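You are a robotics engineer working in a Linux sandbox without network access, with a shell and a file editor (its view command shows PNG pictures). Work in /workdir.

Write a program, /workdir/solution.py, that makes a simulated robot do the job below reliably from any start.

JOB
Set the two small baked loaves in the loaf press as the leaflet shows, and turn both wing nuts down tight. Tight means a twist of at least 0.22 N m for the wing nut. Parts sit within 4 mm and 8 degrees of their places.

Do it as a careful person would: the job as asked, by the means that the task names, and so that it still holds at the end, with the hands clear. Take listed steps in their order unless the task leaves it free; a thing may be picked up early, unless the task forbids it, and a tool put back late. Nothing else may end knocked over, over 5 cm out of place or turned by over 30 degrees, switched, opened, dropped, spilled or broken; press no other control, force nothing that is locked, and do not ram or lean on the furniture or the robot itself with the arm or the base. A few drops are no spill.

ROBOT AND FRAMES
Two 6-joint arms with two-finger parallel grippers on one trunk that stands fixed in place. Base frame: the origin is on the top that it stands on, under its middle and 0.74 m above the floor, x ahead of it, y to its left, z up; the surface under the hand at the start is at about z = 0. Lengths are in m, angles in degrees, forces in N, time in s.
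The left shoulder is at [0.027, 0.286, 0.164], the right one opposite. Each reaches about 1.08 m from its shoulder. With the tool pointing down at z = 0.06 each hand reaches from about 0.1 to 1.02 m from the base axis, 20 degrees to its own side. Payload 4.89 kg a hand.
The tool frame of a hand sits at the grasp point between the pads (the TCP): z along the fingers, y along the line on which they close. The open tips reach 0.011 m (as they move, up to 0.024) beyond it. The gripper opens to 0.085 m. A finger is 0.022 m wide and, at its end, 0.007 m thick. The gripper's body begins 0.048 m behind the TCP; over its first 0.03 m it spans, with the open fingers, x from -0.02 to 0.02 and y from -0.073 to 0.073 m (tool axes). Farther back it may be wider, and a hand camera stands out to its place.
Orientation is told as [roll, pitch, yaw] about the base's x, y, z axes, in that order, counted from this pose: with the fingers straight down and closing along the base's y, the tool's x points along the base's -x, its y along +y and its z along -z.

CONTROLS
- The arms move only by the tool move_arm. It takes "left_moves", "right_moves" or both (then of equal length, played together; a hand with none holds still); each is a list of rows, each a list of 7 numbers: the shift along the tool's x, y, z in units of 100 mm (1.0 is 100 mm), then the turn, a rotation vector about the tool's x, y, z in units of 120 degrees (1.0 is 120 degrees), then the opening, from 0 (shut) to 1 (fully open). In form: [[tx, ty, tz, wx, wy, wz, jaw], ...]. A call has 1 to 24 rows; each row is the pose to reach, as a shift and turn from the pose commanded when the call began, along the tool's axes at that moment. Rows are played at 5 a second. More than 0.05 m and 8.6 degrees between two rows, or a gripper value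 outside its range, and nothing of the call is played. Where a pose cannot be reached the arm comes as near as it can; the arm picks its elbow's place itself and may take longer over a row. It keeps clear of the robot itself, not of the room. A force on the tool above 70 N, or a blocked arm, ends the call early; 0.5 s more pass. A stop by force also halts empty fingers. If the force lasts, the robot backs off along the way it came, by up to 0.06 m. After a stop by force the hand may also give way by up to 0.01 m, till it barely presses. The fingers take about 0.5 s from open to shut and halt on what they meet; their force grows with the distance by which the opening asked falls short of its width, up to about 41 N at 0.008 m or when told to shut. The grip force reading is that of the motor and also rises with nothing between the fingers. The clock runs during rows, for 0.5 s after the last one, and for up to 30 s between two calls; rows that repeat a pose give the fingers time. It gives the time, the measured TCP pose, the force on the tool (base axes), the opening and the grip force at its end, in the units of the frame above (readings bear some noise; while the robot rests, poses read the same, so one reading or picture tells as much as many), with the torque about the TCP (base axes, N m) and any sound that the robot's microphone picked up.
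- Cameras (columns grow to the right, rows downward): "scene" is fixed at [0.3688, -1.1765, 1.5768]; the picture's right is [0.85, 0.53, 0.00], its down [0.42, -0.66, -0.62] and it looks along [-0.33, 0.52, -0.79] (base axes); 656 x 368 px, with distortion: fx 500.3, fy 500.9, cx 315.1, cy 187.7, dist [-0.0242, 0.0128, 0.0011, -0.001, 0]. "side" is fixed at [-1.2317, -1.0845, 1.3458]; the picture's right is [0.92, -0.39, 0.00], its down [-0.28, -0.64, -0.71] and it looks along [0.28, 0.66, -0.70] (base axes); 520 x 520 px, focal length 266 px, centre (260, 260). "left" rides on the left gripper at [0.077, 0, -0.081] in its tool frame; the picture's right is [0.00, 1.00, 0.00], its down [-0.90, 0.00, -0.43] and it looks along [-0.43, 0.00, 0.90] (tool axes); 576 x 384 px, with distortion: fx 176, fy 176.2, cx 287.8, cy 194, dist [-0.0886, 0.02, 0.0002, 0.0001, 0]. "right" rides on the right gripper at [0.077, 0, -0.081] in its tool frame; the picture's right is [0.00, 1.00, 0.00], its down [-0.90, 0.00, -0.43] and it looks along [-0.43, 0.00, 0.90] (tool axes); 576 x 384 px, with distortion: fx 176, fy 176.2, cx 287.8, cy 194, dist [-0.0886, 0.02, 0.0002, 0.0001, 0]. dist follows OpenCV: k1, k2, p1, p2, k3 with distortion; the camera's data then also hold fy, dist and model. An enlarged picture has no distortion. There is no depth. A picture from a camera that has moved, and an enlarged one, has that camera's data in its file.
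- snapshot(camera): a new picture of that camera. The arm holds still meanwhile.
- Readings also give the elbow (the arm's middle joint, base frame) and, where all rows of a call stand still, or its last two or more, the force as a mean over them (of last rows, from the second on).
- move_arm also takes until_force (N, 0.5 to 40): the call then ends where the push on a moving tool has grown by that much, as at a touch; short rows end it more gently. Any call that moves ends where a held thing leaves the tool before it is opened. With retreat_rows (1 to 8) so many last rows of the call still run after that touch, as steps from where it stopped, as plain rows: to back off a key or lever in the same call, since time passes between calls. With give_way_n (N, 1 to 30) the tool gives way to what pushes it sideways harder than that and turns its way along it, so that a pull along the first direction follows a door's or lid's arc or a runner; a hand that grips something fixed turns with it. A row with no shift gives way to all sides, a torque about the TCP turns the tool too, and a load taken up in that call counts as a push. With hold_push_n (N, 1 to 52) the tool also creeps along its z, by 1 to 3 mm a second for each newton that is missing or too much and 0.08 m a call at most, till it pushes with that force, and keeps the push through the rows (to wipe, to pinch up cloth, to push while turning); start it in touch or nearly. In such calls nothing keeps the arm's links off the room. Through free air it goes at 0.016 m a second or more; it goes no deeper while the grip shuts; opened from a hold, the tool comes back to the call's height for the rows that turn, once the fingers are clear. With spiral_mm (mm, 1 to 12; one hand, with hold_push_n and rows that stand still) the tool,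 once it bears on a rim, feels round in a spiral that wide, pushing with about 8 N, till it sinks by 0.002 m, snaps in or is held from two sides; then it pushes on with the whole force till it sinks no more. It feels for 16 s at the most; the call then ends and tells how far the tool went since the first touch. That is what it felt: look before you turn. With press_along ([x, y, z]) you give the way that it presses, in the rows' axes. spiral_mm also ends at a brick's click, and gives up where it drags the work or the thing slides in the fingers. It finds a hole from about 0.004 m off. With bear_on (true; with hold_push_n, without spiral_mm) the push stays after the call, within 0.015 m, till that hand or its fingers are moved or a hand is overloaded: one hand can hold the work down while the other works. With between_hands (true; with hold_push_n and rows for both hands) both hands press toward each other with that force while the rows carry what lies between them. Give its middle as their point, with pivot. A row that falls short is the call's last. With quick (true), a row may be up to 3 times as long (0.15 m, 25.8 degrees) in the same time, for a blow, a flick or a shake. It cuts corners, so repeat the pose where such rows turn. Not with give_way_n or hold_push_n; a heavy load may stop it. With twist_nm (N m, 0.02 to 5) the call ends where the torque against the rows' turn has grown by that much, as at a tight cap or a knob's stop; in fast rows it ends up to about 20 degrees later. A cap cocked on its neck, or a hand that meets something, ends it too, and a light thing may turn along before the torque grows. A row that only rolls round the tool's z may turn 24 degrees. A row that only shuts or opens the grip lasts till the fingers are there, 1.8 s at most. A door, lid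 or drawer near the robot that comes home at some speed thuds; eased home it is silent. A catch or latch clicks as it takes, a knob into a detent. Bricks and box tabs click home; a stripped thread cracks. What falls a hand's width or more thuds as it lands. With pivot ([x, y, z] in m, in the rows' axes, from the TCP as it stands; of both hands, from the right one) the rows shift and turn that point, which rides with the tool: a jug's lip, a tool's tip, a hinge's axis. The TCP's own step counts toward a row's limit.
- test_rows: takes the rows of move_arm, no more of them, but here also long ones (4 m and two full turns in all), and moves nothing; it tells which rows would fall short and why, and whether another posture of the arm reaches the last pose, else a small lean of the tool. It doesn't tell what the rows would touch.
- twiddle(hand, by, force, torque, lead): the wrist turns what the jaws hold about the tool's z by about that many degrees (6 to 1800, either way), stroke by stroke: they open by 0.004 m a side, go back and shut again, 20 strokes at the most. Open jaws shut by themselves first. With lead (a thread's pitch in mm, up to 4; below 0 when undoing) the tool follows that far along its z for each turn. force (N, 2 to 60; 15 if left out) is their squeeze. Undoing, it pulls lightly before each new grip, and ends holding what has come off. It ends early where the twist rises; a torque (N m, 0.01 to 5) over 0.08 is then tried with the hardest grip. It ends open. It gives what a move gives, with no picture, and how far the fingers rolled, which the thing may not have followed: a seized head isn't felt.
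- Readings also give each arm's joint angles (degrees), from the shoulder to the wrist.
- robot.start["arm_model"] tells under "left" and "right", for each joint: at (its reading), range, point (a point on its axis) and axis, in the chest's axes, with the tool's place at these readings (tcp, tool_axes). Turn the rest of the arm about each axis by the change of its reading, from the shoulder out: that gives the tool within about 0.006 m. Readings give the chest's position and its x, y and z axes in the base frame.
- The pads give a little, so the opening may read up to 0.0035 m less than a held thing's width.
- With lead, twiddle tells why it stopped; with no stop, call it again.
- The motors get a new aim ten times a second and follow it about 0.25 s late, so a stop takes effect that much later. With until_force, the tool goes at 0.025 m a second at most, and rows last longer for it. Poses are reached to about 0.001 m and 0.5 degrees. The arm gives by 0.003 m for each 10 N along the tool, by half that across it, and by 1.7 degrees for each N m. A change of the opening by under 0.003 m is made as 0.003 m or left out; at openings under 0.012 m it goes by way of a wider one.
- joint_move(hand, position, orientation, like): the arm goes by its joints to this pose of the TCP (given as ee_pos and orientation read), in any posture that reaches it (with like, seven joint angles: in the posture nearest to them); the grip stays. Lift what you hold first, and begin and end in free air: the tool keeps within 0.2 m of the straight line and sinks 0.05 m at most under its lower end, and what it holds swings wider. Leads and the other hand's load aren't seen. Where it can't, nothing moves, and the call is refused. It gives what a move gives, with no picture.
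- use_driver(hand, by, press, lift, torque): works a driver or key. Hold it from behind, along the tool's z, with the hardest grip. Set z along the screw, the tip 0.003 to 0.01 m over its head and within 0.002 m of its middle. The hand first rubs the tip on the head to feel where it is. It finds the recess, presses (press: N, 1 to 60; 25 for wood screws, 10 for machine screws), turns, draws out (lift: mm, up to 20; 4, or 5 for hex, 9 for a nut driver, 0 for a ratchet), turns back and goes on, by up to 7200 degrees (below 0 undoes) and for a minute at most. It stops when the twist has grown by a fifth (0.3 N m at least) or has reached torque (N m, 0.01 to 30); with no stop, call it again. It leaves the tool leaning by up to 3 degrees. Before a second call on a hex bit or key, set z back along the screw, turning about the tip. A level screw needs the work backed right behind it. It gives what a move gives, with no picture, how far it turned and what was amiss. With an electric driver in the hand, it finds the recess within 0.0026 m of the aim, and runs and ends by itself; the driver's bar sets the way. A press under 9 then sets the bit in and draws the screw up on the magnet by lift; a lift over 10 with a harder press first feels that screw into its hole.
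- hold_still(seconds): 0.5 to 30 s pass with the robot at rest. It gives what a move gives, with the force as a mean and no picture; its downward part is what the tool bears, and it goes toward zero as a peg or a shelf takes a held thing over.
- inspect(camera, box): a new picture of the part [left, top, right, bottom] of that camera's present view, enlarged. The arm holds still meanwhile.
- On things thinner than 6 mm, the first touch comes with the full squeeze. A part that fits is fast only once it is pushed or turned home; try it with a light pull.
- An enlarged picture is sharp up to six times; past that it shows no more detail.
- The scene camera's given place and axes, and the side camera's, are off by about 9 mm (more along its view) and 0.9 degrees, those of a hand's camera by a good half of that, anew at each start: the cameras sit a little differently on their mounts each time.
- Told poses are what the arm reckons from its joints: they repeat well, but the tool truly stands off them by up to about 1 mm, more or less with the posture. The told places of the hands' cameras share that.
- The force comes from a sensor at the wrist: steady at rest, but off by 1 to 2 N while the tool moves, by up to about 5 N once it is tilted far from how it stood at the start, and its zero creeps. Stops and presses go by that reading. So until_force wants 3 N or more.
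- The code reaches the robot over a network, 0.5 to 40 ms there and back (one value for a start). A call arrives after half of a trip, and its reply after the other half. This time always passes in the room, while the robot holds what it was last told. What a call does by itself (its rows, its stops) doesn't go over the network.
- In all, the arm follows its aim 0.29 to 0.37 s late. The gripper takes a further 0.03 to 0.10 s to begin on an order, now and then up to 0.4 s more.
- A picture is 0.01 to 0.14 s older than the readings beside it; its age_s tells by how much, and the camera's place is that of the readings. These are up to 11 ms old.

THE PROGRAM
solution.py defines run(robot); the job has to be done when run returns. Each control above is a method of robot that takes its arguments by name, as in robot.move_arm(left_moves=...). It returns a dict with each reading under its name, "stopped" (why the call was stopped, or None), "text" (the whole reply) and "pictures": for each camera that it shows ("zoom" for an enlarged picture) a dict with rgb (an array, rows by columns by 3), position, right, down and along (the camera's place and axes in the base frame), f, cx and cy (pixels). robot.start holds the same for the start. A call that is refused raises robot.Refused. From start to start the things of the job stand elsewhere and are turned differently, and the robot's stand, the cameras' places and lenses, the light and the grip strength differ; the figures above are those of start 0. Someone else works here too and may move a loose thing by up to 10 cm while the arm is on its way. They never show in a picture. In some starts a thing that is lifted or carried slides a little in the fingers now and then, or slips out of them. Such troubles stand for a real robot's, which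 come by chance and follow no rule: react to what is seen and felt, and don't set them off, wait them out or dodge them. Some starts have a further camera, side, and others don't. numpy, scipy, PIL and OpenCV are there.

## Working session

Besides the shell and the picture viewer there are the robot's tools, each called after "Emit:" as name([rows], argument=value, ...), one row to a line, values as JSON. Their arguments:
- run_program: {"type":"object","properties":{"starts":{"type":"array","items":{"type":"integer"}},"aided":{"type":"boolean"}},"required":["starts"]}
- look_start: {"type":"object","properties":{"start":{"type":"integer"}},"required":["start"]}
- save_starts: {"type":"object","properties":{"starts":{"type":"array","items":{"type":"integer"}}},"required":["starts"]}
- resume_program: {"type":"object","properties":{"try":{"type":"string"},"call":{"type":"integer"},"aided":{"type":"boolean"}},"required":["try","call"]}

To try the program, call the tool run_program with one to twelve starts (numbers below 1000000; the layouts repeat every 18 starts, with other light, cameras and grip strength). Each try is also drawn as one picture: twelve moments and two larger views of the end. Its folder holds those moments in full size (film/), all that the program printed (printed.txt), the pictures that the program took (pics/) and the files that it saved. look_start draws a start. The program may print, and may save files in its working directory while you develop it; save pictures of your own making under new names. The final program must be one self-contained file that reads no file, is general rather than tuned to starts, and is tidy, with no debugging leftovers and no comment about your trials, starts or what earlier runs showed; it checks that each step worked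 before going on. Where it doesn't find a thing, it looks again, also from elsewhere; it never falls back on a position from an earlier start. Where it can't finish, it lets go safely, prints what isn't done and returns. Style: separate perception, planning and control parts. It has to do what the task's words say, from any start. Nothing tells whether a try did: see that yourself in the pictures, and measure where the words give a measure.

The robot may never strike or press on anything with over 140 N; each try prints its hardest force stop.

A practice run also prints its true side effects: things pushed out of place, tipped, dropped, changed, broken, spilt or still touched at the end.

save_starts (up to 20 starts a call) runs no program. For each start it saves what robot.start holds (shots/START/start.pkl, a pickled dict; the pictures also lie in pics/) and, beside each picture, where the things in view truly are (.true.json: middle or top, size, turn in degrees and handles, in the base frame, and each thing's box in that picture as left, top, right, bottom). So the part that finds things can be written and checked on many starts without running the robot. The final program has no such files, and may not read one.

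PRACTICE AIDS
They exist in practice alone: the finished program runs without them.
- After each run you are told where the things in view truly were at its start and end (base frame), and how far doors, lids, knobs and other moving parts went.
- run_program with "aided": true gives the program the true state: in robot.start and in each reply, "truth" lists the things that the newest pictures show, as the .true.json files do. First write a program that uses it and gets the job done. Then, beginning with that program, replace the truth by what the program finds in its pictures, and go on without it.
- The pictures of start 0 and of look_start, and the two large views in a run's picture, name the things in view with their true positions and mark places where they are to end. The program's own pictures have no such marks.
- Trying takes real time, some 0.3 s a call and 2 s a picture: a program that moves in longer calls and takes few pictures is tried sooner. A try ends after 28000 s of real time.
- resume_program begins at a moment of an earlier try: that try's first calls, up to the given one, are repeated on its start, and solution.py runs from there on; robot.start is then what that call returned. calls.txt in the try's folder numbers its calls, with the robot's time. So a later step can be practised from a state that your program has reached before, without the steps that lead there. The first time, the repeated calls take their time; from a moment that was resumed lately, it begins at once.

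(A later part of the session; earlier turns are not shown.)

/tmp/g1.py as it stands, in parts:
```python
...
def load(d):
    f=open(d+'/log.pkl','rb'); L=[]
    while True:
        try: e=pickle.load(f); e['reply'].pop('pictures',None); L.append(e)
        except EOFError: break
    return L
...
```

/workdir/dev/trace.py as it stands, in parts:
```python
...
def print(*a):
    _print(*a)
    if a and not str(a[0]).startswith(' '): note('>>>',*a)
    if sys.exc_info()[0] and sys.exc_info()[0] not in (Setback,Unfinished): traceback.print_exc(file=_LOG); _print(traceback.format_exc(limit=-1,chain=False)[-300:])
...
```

View /workdir/runs/033_start133/film.png

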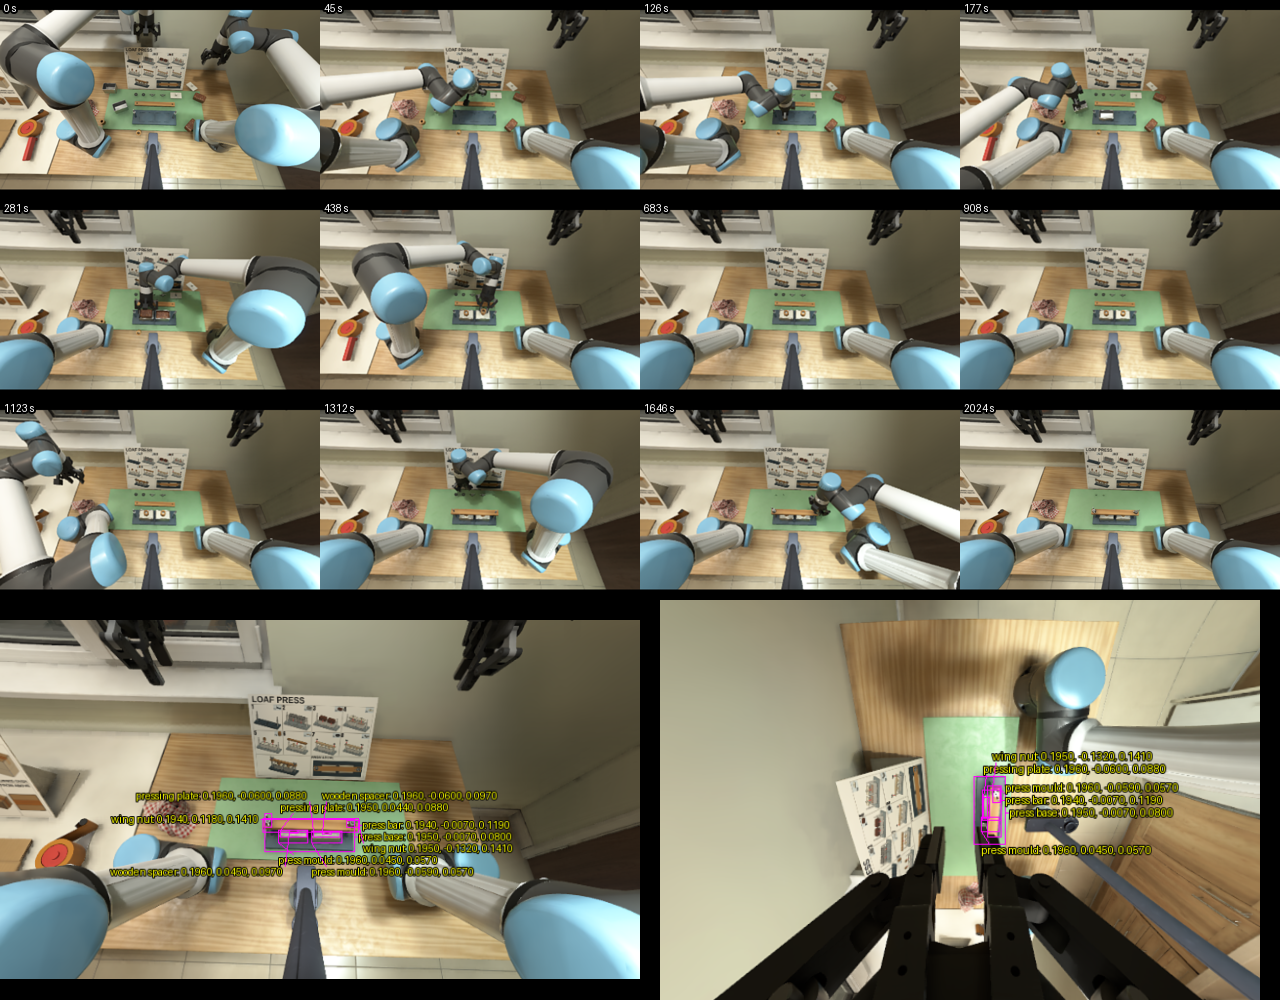

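```bash
cd /workdir; python3 - <<'E'
import pickle,numpy as np
from PIL import Image,ImageDraw
ims=[]
for s in range(18):
    d=pickle.load(open(f'shots/{s}/start.pkl','rb'))
    p=d['pictures']
    print(s,list(p),np.round(d['left_ee_pos'],2),np.round(d['right_ee_pos'],2),np.round(p['scene']['position'],2),p['scene']['rgb'].shape)
    im=Image.fromarray(p['scene']['rgb']).resize((492,276)); ImageDraw.Draw(im).text((3,3),str(s),fill=(255,255,0)); ims.append(im)
W=Image.new('RGB',(492*4,276*5))
for i,im in enumerate(ims): W.paste(im,(i%4*492,i//4*276))
W.save('/tmp/s.png')
E
```

```text
0 ['scene', 'right', 'left', 'side'] [0.54 0.16 0.32] [ 0.65 -0.3   0.27] [ 0.37 -1.18  1.58] (368, 656, 3)
1 ['scene', 'right', 'left', 'side'] [0.55 0.12 0.27] [ 0.63 -0.42  0.34] [0.01 1.35 1.12] (368, 656, 3)
2 ['scene', 'right', 'left', 'side'] [0.54 0.14 0.34] [ 0.56 -0.27  0.34] [ 0.57 -1.04  0.68] (368, 656, 3)
3 ['scene', 'right', 'left', 'side'] [0.53 0.18 0.26] [ 0.59 -0.4   0.26] [ 0.27 -0.57  1.55] (368, 656, 3)
4 ['scene', 'right', 'left', 'side'] [0.58 0.16 0.33] [ 0.49 -0.27  0.33] [-0.09 -0.    0.83] (368, 656, 3)
5 ['scene', 'right', 'left', 'side'] [0.59 0.35 0.32] [ 0.51 -0.22  0.29] [ 0.46 -0.43  1.37] (368, 656, 3)
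6 ['scene', 'right', 'left', 'side'] [0.52 0.2  0.35] [ 0.51 -0.31  0.34] [0.07 1.57 1.38] (368, 656, 3)
7 ['scene', 'right', 'left', 'side'] [0.56 0.08 0.29] [ 0.45 -0.33  0.32] [-0.09 -0.    0.83] (368, 656, 3)
8 ['scene', 'right', 'left', 'side'] [ 0.47 -0.    0.28] [ 0.44 -0.34  0.35] [0.68 0.88 0.68] (368, 656, 3)
9 ['scene', 'right', 'left', 'side'] [0.62 0.18 0.31] [ 0.55 -0.32  0.35] [ 0.22 -0.65  1.49] (368, 656, 3)
10 ['scene', 'right', 'left', 'side'] [0.64 0.22 0.28] [ 0.56 -0.33  0.26] [0.62 1.07 0.76] (368, 656, 3)
11 ['scene', 'right', 'left', 'side'] [0.54 0.31 0.36] [ 0.54 -0.17  0.33] [ 0.18 -0.43  1.55] (368, 656, 3)
12 ['scene', 'right', 'left', 'side'] [0.53 0.19 0.3 ] [ 0.65 -0.32  0.26] [ 0.48 -0.57  1.41] (368, 656, 3)
13 ['scene', 'right', 'left', 'side'] [0.49 0.27 0.33] [ 0.56 -0.23  0.32] [-0.18  1.47  1.04] (368, 656, 3)
14 ['scene', 'right', 'left', 'side'] [0.56 0.07 0.27] [ 0.58 -0.43  0.37] [0.14 1.22 1.11] (368, 656, 3)
15 ['scene', 'right', 'left', 'side'] [0.6  0.22 0.29] [ 0.48 -0.29  0.34] [-0.09 -0.    0.83] (368, 656, 3)
16 ['scene', 'right', 'left', 'side'] [0.62 0.24 0.33] [ 0.5  -0.26  0.32] [0.65 1.14 0.47] (368, 656, 3)
17 ['scene', 'right', 'left', 'side'] [0.53 0.19 0.35] [ 0.6  -0.39  0.31] [0.05 1.58 1.37] (368, 656, 3)
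```

View /tmp/s.png

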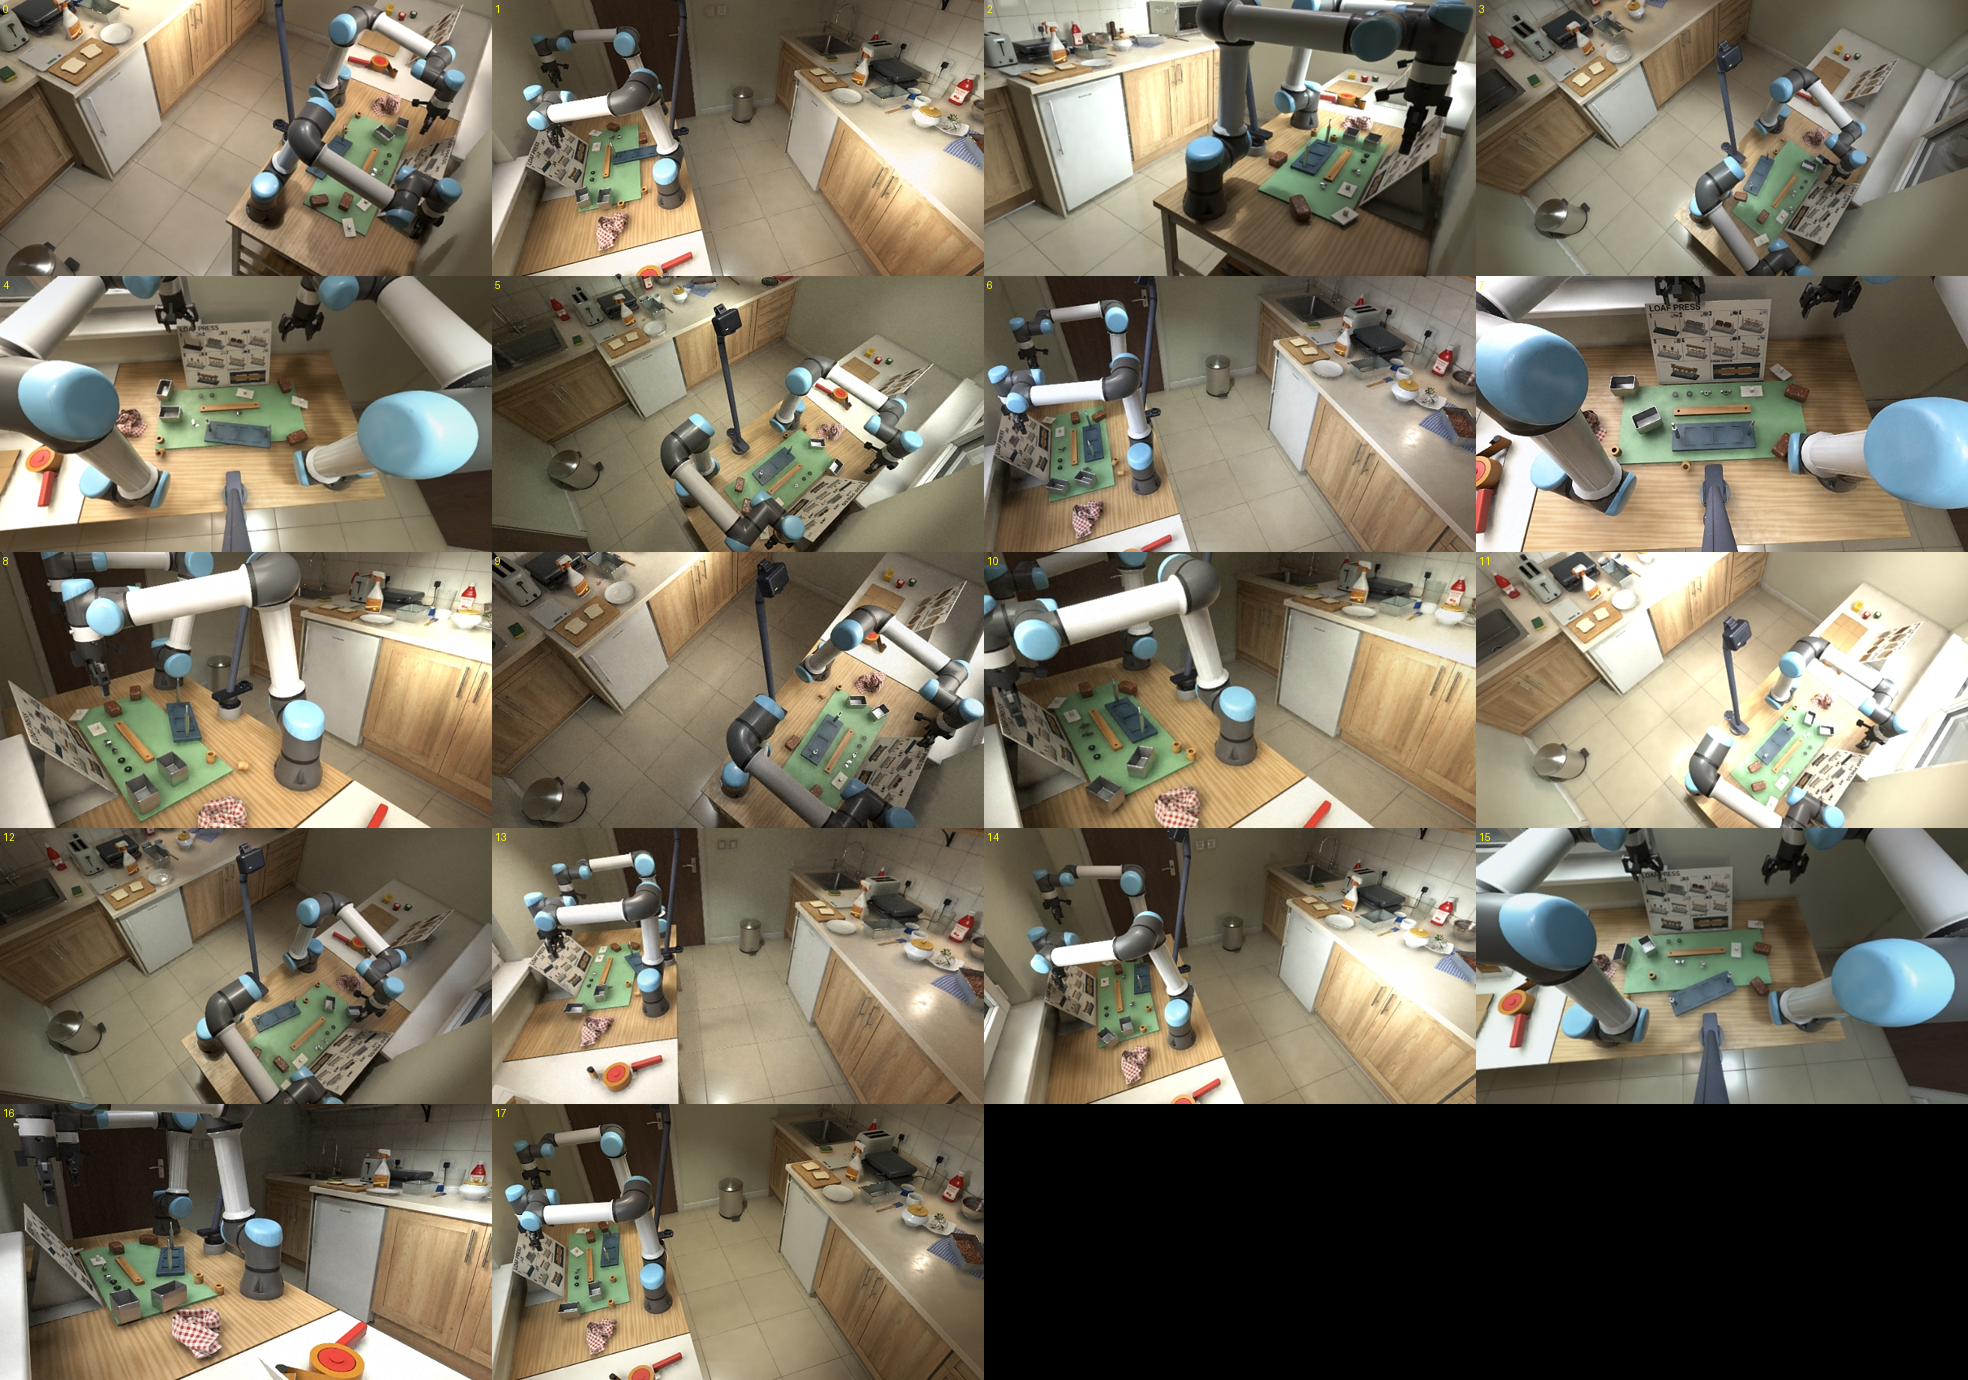

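```bash
cd /workdir && cat > /tmp/wall.py <<'E'
import pickle,numpy as np,cv2
from PIL import Image,ImageDraw
def plan(p,z=0,reg=(-0.3,1.0,-0.8,0.8),st=0.004):
    xs=np.arange(reg[1],reg[0],-st); ys=np.arange(reg[3],reg[2],-st)
    X,Y=np.meshgrid(xs,ys,indexing='ij'); P=np.stack([X,Y,z+0*X],-1)-np.array(p['position'])
    R=np.array([p['right'],p['down'],p['along']]); L=P@R.T
    ok=L[...,2]>0.02; L[...,2]=np.maximum(L[...,2],0.02)
    ok&=np.hypot(L[...,0],L[...,1])/L[...,2]<2.3
    K=np.array([[p['f'],0,p['cx']],[0,p.get('fy',p['f']),p['cy']],[0,0,1.]])
    px=cv2.projectPoints(L.reshape(-1,3),np.zeros(3),np.zeros(3),K,np.array(p.get('dist',np.zeros(5)),float))[0].reshape(*X.shape,2).astype(np.float32)
    im=cv2.remap(p['rgb'],px[...,0],px[...,1],cv2.INTER_LINEAR); im[~ok]=0
    for x in (0.5,0.6,0.7,0.8):
        r=int((reg[1]-x)/st); im[r,::4]=(255,0,255) if x!=0.7 else (0,255,255)
    return im
ims=[]
for s in range(18):
    d=pickle.load(open(f'shots/{s}/start.pkl','rb')); p=d['pictures']
    im=Image.fromarray(plan(p['right'])); ImageDraw.Draw(im).text((3,3),str(s),fill=(255,255,0)); ims.append(im)
w,h=ims[0].size
W=Image.new('RGB',(w*5,h*4))
for i,im in enumerate(ims): W.paste(im,(i%5*w,i//5*h))
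W.save('/tmp/s.png')
E
python3 /tmp/wall.py
```

```text
(no output)
```

View /tmp/s.png

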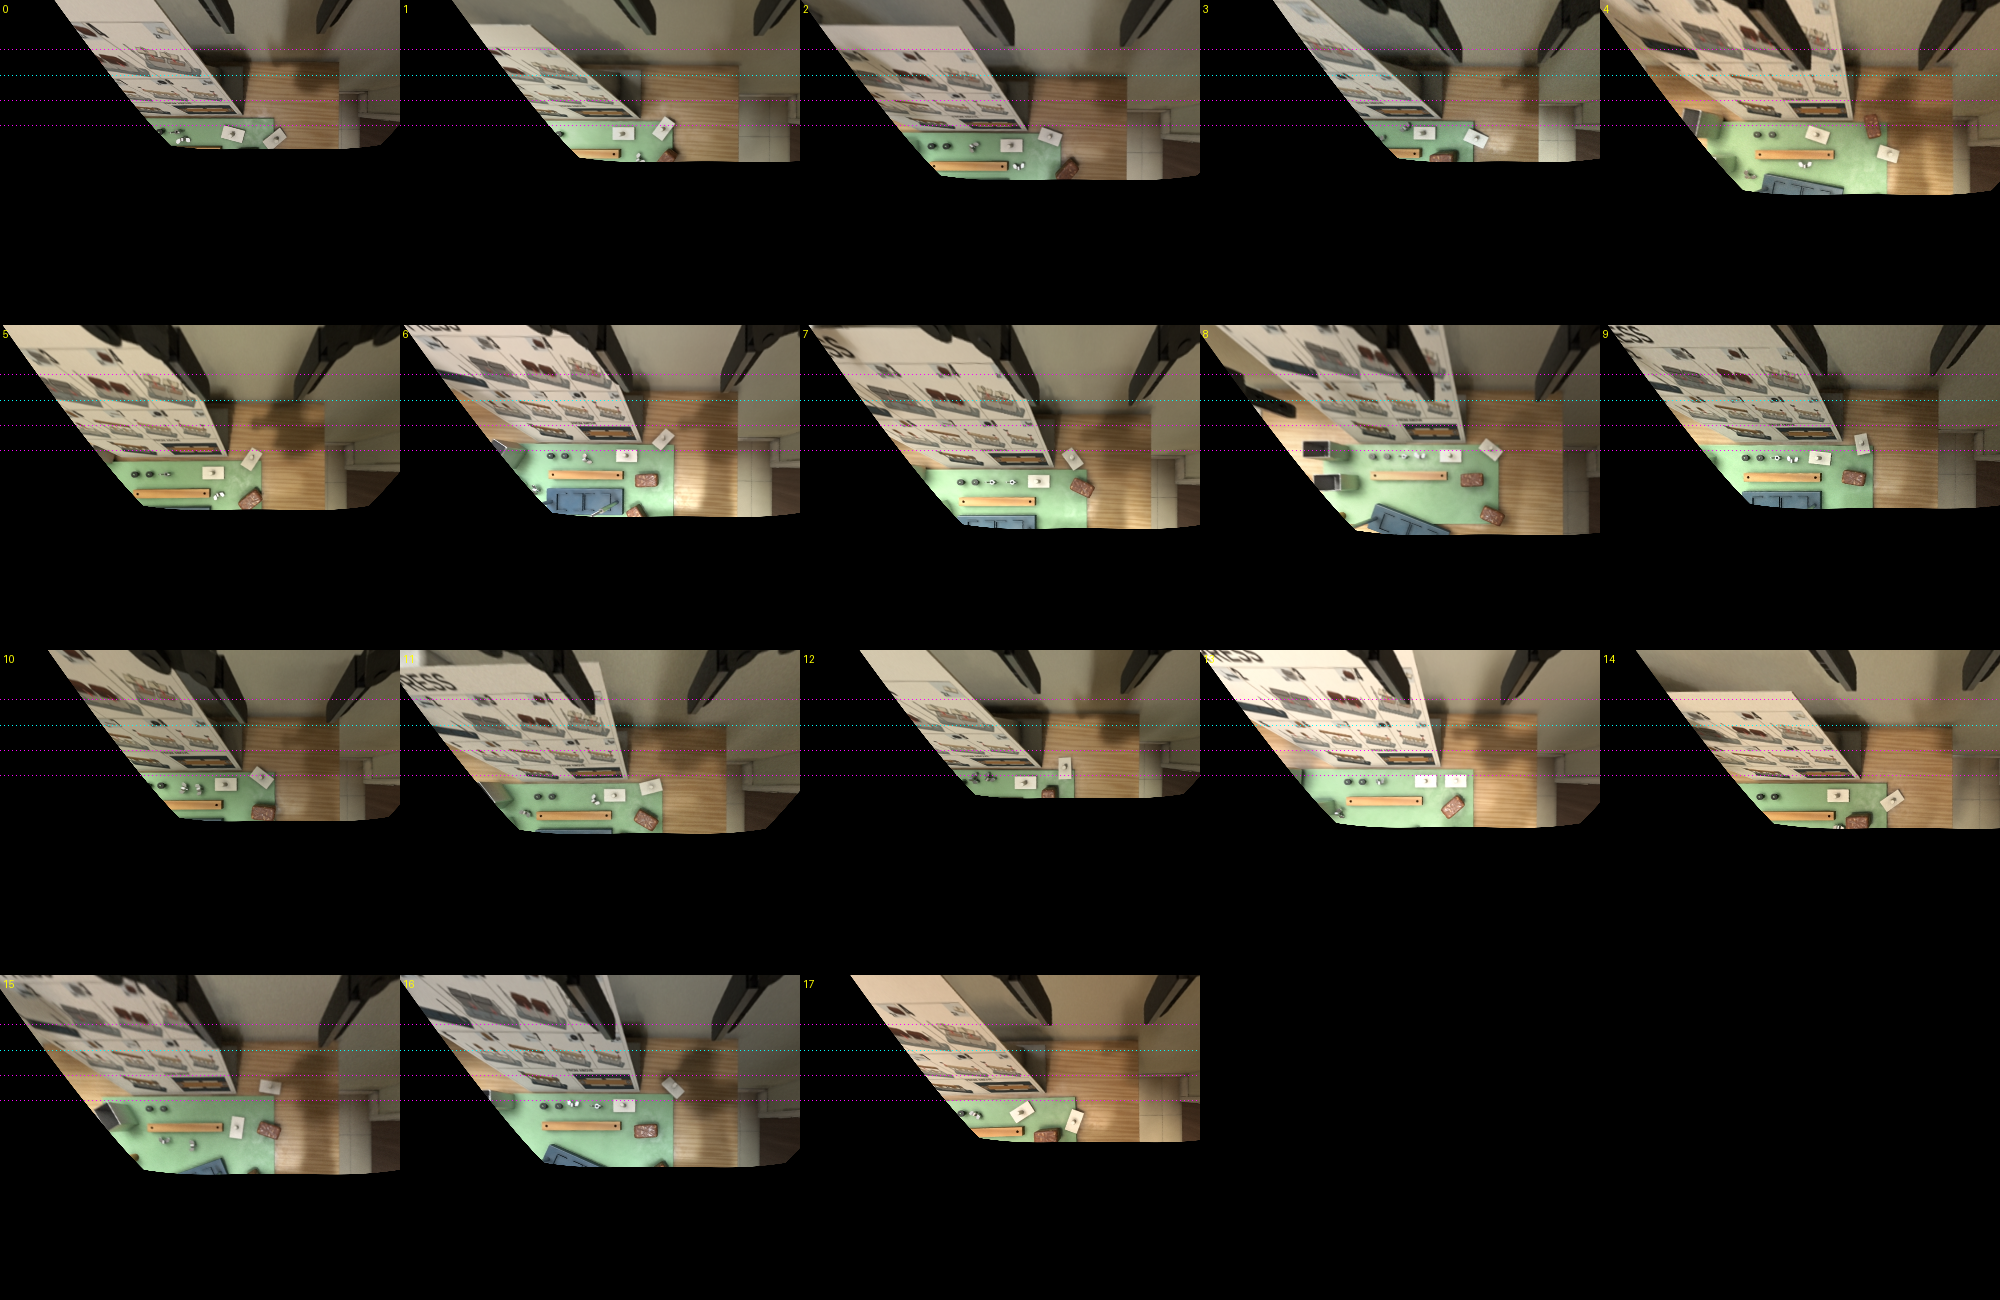

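```bash
cd /workdir && cat dev/pics.py; python3 dev/pics.py 033_start133 360,363,369,384,1073; cat dev/fe.py; sed -n 1,313p src/b_edges.py | grep -n "material\|hues" 
```

```text
"""pics.py RUNDIR n1 n2 ...: sheet of the zoom pictures at these calls (or range a-b), with last fits drawn"""
import sys; sys.path.insert(0,'/workdir/dev')
from logs import *
exec(open('/workdir/solution.py').read().split('class Recorder')[0])
import pickle
run=sys.argv[1]; L=load(f'/workdir/runs/{run}/log.pkl'); want=[]
draw='-n' not in sys.argv
for a in sys.argv[2:]:
    if a=='-n': continue
    want+=list(range(int(a.split('-')[0]),int(a.split('-')[-1])+1))
F=[]; f=open(f'/workdir/runs/{run}/fits.pkl','rb')
while True:
    try: F.append(pickle.load(f))
    except Exception: break
KN={k.name:k for k in KINDS}; ims=[];lab=[]
for n in want:
    if n<len(L) and 'zoom' in L[n]['reply'].get('pictures',{}):
        im=pic(L[n])['rgb'].copy(); im=cv2.resize(im,None,fx=1,fy=1); best={}
        for q in F:
            if q['n']==n and (q['kind'] not in best or q['score']>best[q['kind']]['score']+0.06): best[q['kind']]=q
        for q in best.values() if draw else ():
            v=View(im,q['f'],q['centre'],np.eye(4),q['cam']); P,_=KN[q['kind']].shape.outline(transform(inverse(q['pose']),v.eye))
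            for p in v.project(transform(q['pose'],P))[0]: cv2.circle(im,(int(p[0]*8),int(p[1]*8)),6,(255,0,255),-1,cv2.LINE_AA,3)
        ims.append(im); lab.append(f"{n} "+' '.join(f"{q['kind']} {q['score']:.2f}" for q in best.values()))
sheet(ims,'/tmp/s.png',cols=3 if len(ims)>4 else 2,size=(528,352) if len(ims)>4 else (720,480),labels=lab)
"""fe.py [files or patterns]: replays the recorded finder calls and compares with the truth"""
exec(open('/workdir/dev/dv.py').read())
import pickle,time,os
NAMES={'base':'base','bar':'bar','mould':'mould','plate':'plate','loaf':'baked loaf','spacer':'spacer','washer':'washer','wing nut':'nut'}
KN={k.name:k for k in KINDS}
def records(path):
    f=open(path,'rb')
    while True:
        try: yield pickle.load(f)
        except Exception: return
def mkviews(r):
    out=[]
    for d in r['views']:
        rgb=cv2.imdecode(np.frombuffer(d['png'],np.uint8),1); h,w=rgb.shape[:2]
        v=View(rgb,d['f'],d['centre'],d['tool'],inverse(d['tool'])@d['camera'],np.unpackbits(d['filled'])[:h*w].reshape(h,w).astype(bool)); v.green=d['green']
        for sd,T in d['screens']:
            sh=Shape(1); sh.__dict__.update(sd); v.add_screen(sh,T)
        out.append(v)
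    return out
def mkscene(r):
    sc=Scene([np.array([0.06,0.42,0]),np.array([0.06,-0.42,0])]); sc.board,sc.leaflet=r['board'],r['leaflet']
    sc.pegs=[Solid(F,PEG_SOLID.half,PEG_SOLID.radius) for F in r['pegs']]
    for t,(k,T,lost,placed,wanted) in zip(sc.things,r['things']): t.pose,t.lost,t.placed=T,lost,placed
    return sc,[t for t,e in zip(sc.things,r['things']) if e[4]]
def truth_of(r):
    tr={}
    for L in r['truths']:
        for t in L or ():
            for k,n in NAMES.items():
                if n in t['name'] and 'leaflet' not in t['name'] and not (k=='base' and 'base' not in t['name']):
                    tr[t['name'],tuple(np.round(t['centre'],2))]=(k,np.array(t['centre']),t['yaw'],t['tilt'])
    return tr
def report(sc,tr,things):
    bad=[]
    for t in things:
        c=[v for v in tr.values() if v[0]==t.kind.name]
        if t.lost: 
            free=[v for v in c if not any(np.linalg.norm(o.middle-v[1])<0.008 for o in sc.known() if o.kind is t.kind)]
            bad.append(f"LOST {t.kind.name} true "+' '.join(f"{(v[1]*1e3).round()} t{v[3]}" for v in free)); continue
        if not c: continue
        v=min(c,key=lambda v:np.linalg.norm(t.middle-v[1])); e=(t.middle-v[1])*1e3
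        tilt=angle(t.pose[:3,2],EZ); tt=v[3]
        if t.kind.flips: tilt,tt=min(tilt,180-tilt),min(tt,180-tt)
        if np.linalg.norm(e)>3.5 or abs(tilt-tt)>6: bad.append(f"OFF {t.kind.name} at {(t.middle*1e3).round()} e{e.round(1)} tilt {tilt:.0f}/{tt:.0f}")
    for a,b in itertools.combinations(sc.known(),2):
        if a.kind is b.kind and np.linalg.norm(a.middle-b.middle)<0.01: bad.append('TWIN '+a.kind.name)
    return bad
if __name__=='__main__' and 'fe.py' in sys.argv[0]:
    for pat in sys.argv[1:]:
        pat,_,only=pat.partition(':')
        for path in sorted(glob.glob(f'/workdir/data/*{pat}*.pkl')):
            for i,r in enumerate(records(path)):
                if only and not (only==r['who'] or only=='later' and r['who']!='survey' or str(i) in only.split(',')): continue
                sc,want=mkscene(r); views=mkviews(r); t0=time.time(); su=Surveyor(type('M',(),dict(load=None)),None,sc); was=[t.lost for t in sc.things]; P=[t.pose for t in sc.things]
                names=','.join(t.kind.name for t in want) if len(want)<3 else 'all'
                if os.environ.get('LIST'): print(os.path.basename(path),i,r['who'],names,len(views),[k for k,T,lost,p,w in r['things'] if lost] if len(want)<3 else ''); continue
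                su._find_lost(want,views,r['region'])
                print(os.path.basename(path)[:-4],i,r['who'],names,f'{time.time()-t0:.0f}s',report(sc,truth_of(r),list(dict.fromkeys(want))),['GONE '+t.kind.name+'?'*t.lost for t,w,p in zip(sc.things,was,P) if not w and (t.lost or t.pose is not p) and not t.placed] or '',flush=True)
9:MATERIALS = {  # the range of each material's hue, counted from the hue of the green board
104:        self._blurred, self._materials, self._open = {}, None, None
133:    def hues(self):
138:    def material(self, name):
139:        """How likely each pixel shows the material."""
140:        if self._materials is None:
141:            hues, fits = self.hues() - self.green.astype(np.float32), {}
144:                along = np.clip((hues - first) @ (last - first) / ((last - first) ** 2).sum(), 0, 1)
145:                fits[key] = np.exp(-((hues - first - along[..., None] * (last - first)) ** 2).sum(2) / (2 * HUE_SPREAD ** 2))
147:            self._materials = {key: fit / total for key, fit in fits.items()}
149:            self._materials["wood"] *= np.clip((0.05 - hues[..., 1]) / 0.2, 0, 2)
150:        return self._materials[name]Traceback (most recent call last):
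  File "/workdir/dev/pics.py", line 10, in <module>
    want+=list(range(int(a.split('-')[0]),int(a.split('-')[-1])+1))
                     ~~~^^^^^^^^^^^^^^^^^
ValueError: invalid literal for int() with base 10: '360,363,369,384,1073'
```

View /tmp/s.png

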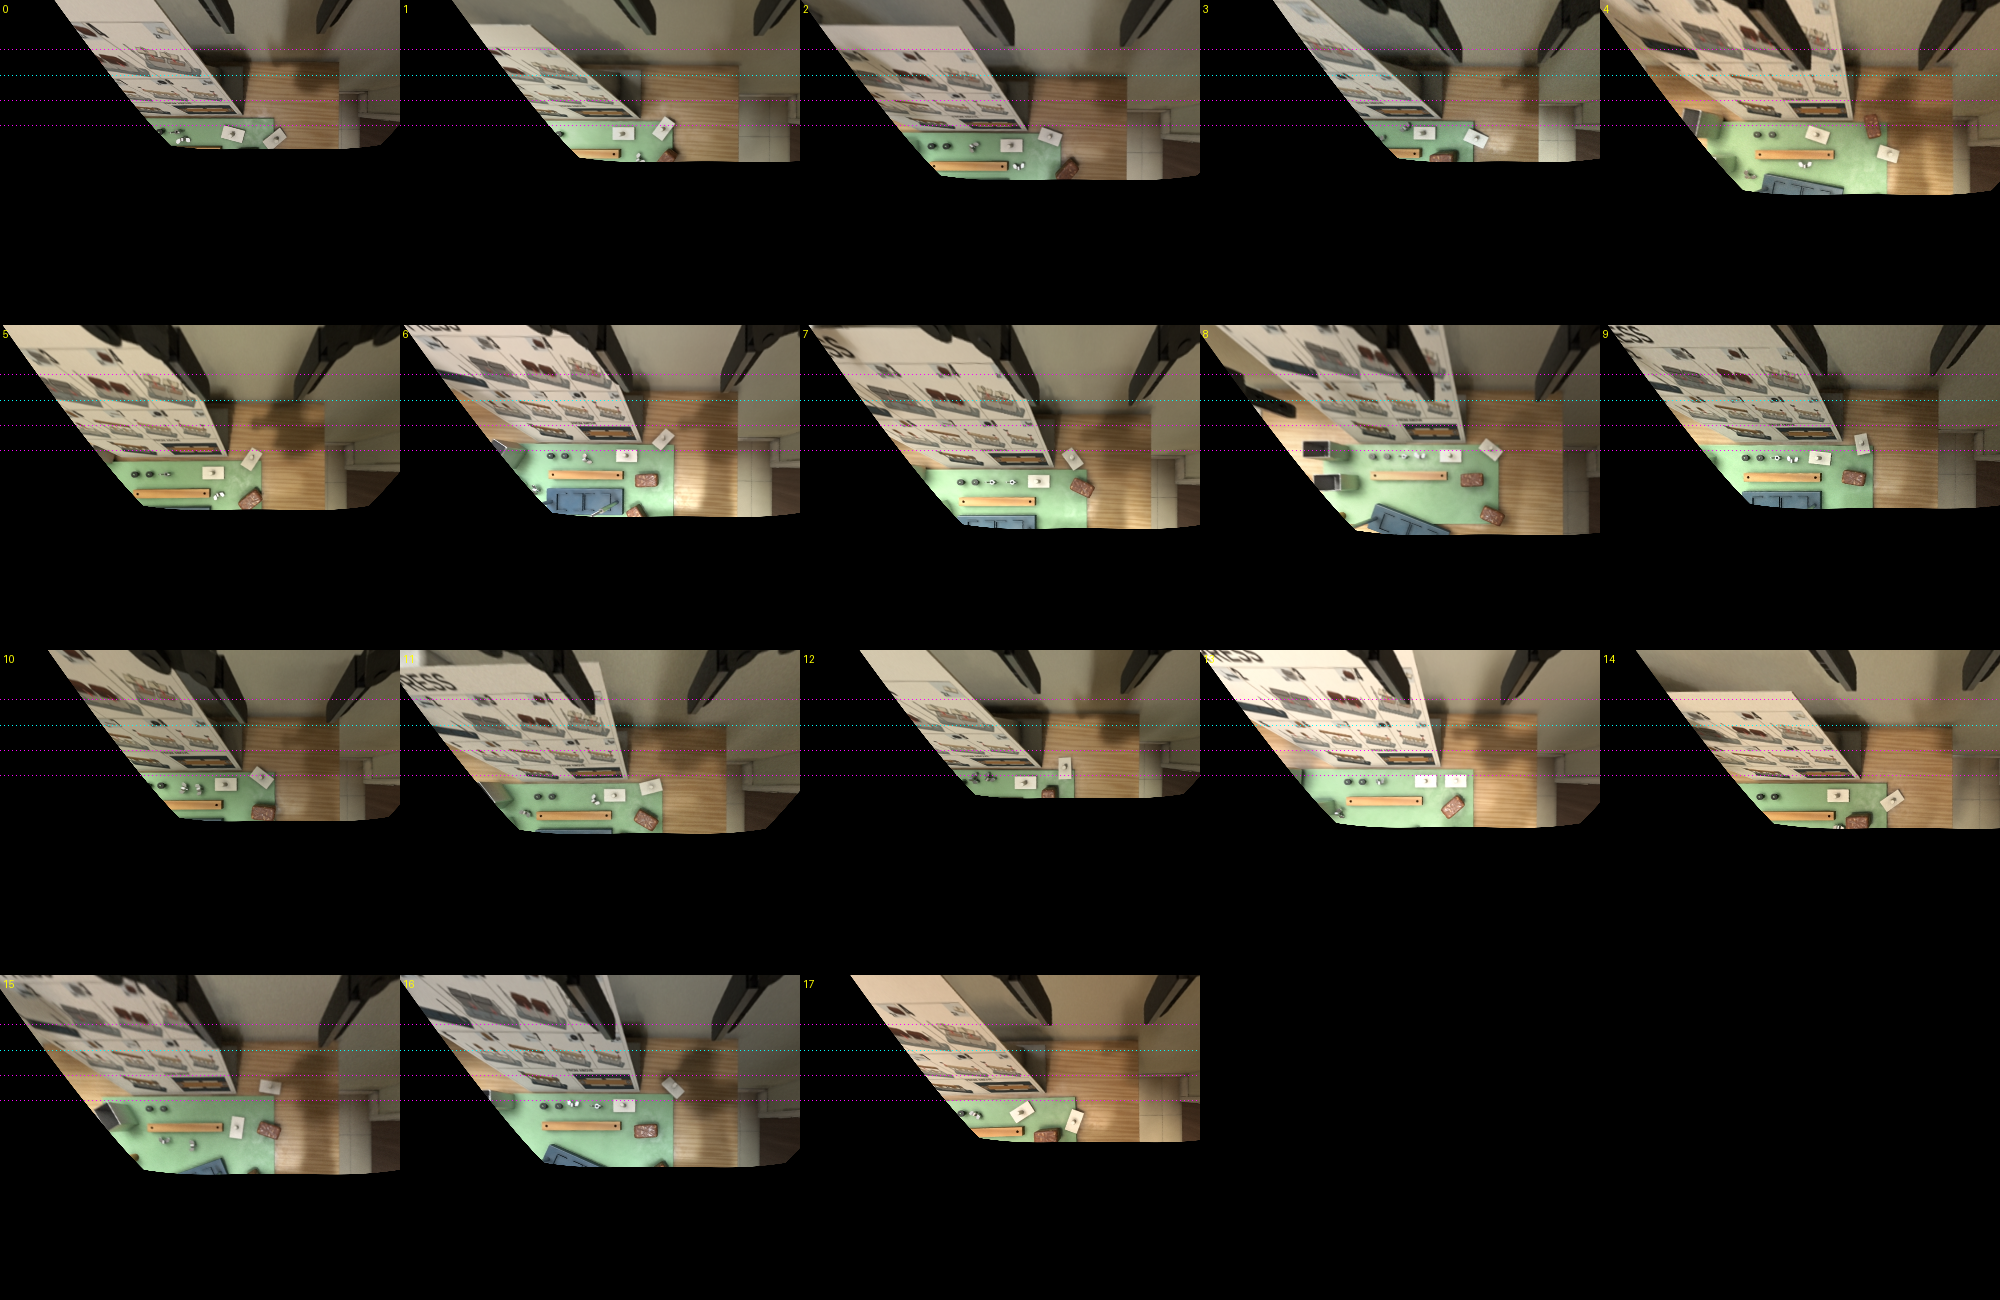

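```bash
cd /workdir && python3 dev/pics.py 033_start133 360 363 369 384 1073 1047; sed -n 1,30p src/b_edges.py; sed -n 95,165p src/b_edges.py; cat runs/03[0-3]_*/notes.txt runs/029*/notes.txt | grep -B1 likeness | awk '/finds_seated/{k=$5" "$6; s=$6} /likeness/{print $NF, k}' | sort -n | head -30
```

```text
# ======================================================================================
# Perception: pictures, and fitting a known shape to their edges
# ======================================================================================

PLAIN_GREEN = (-0.19, -0.29)
HUE_SPREAD = 0.05
MATERIALS = {  # the range of each material's hue, counted from the hue of the green board
    "green": ((-0.01, -0.02), (0.02, 0.02)),
    "blue": ((-0.03, 0.39), (0.08, 0.32)),
    "grey": ((0.13, 0.33), (0.28, 0.11)),
    "crust": ((0.43, 0.13), (0.64, -0.06)),
    "wood": ((0.34, 0.04), (0.54, -0.38)),
}


class Shape:
    """A rigid thing as a union of convex solids, with sample points along its edges."""

    def __init__(self, spacing):
        self.spacing = spacing
        self.solids, self.pieces = [], []  # the face planes and the corners of each solid
        self.samples = np.zeros((0, 15))  # point, tangent, two face normals, crease, rounding, solid

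    def add_edge(self, a, b, normal_1, normal_2, crease=True, rounding=0.0, solid=-1):
        count = max(1, round(np.linalg.norm(b - a) / self.spacing))
        rest = np.r_[unit(b - a), normal_1, normal_2, crease, rounding, solid]
        points = a + (b - a) * ((np.arange(count) + 0.5) / count)[:, None]
        self.samples = np.vstack([self.samples, np.c_[points, np.tile(rest, (count, 1))]])

    def __init__(self, rgb, f, centre, tool, mount, filled=None):
        self.rgb, self.f, self.centre = rgb, f, np.array(centre)
        self.tool, self.camera = tool, tool @ mount
        self.size = np.array(rgb.shape[1::-1])
        self.filled = np.pad(np.ones(self.size[::-1] - 6, bool), 3) if filled is None else filled
        self.screens = []   # (shape, pose) of what stands in front of all else: the hand, the leaflet
        self.blockers = []  # (shape, pose) of other things that may hide a part
        self.green = np.array(PLAIN_GREEN)  # the board's hue as this camera shows it
        self._blurred, self._materials, self._open = {}, None, None

    @property
    def eye(self):
        return self.camera[:3, 3]

    def project(self, points):
        """Pixel places and depths of points of the base frame."""
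        local = (np.asarray(points) - self.eye) @ self.camera[:3, :3]
        depth = np.maximum(local[..., 2], 1e-3)
        return self.centre + self.f * local[..., :2] / depth[..., None], depth

    def covers(self, pixels):
        columns, rows = np.moveaxis(np.clip(np.rint(pixels), 0, self.size - 1).astype(int), -1, 0)
        return self.filled[rows, columns]

    def sees(self, points):
        seen = self.covers(self.project(points)[0])
        for shape, T in self.screens + self.blockers:
            back = inverse(T)
            seen[seen] = ~shape.hides(transform(back, self.eye), transform(back, points[seen]), 0.5 * MM)
        return seen

    def blurred(self, blur):
        blur = 0.8 * 1.5 ** max(0, round(np.log(max(blur, 0.1) / 0.8) / np.log(1.5)))
        if blur not in self._blurred:
            self._blurred[blur] = cv2.GaussianBlur(self.rgb.astype(np.float32), (0, 0), blur) + 15
        return self._blurred[blur]

    def hues(self):
        """Logarithms of red and blue over green, which shadows leave almost alone."""
        levels = np.log(cv2.GaussianBlur(self.rgb.astype(np.float32), (0, 0), 1.0) + 6)
        return levels[..., ::2] - levels[..., 1:2]

    def material(self, name):
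        """How likely each pixel shows the material."""
        if self._materials is None:
            hues, fits = self.hues() - self.green.astype(np.float32), {}
            for key, ends in MATERIALS.items():
                first, last = np.array(ends, np.float32)
                along = np.clip((hues - first) @ (last - first) / ((last - first) ** 2).sum(), 0, 1)
                fits[key] = np.exp(-((hues - first - along[..., None] * (last - first)) ** 2).sum(2) / (2 * HUE_SPREAD ** 2))
            total = sum(fits.values()) - np.minimum(fits["blue"], fits["grey"]) + 1e-4  # glare makes these two look alike
            self._materials = {key: fit / total for key, fit in fits.items()}
            # Wooden parts differ from the wooden table only by being yellower.
            self._materials["wood"] *= np.clip((0.05 - hues[..., 1]) / 0.2, 0, 2)
        return self._materials[name]

    def silhouette(self, shape, T, corner=(0, 0), size=None):
        """The pixels that a shape covers, in the whole picture or in a window of it."""
        mask = np.zeros(tuple(self.size if size is None else size)[::-1], np.uint8)
        for piece in shape.pieces:
            pixels, depth = self.project(transform(T, piece))
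            outline = cv2.convexHull(np.rint(8 * np.clip(pixels - corner, -1e4, 1e4)).astype(np.int32))
            if depth.max() > 0.01:
                cv2.fillConvexPoly(mask, outline, 1, shift=3)
        return mask

    def open_pixels(self):
        """The pixels that no screen covers."""
        if self._open is None:
            self._open = self.filled & (sum(self.silhouette(shape, T) for shape, T in self.screens) == 0)
0.00 loaf 0.41
0.00 loaf 0.43
0.00 loaf 0.44
0.00 loaf 0.78
0.00 loaf 0.78
0.00 mould 0.71
0.24 spacer 0.85
0.30 spacer 0.95
0.33 mould 0.70
0.34 spacer 0.86
0.37 spacer 0.93
0.40 loaf 0.76
0.40 wing nut
0.42 loaf 0.76
0.42 spacer 0.95
0.44 spacer 0.90
0.44 spacer 0.91
0.44 spacer 0.95
0.45 spacer 0.83
0.46 loaf 0.78
0.47 spacer 0.91
0.48 loaf 0.68
0.48 spacer 0.85
0.49 loaf 0.41
0.49 loaf 0.41
0.50 loaf 0.41
0.50 loaf 0.41
0.50 loaf 0.68
0.50 loaf 0.68
0.51 loaf 0.68
```

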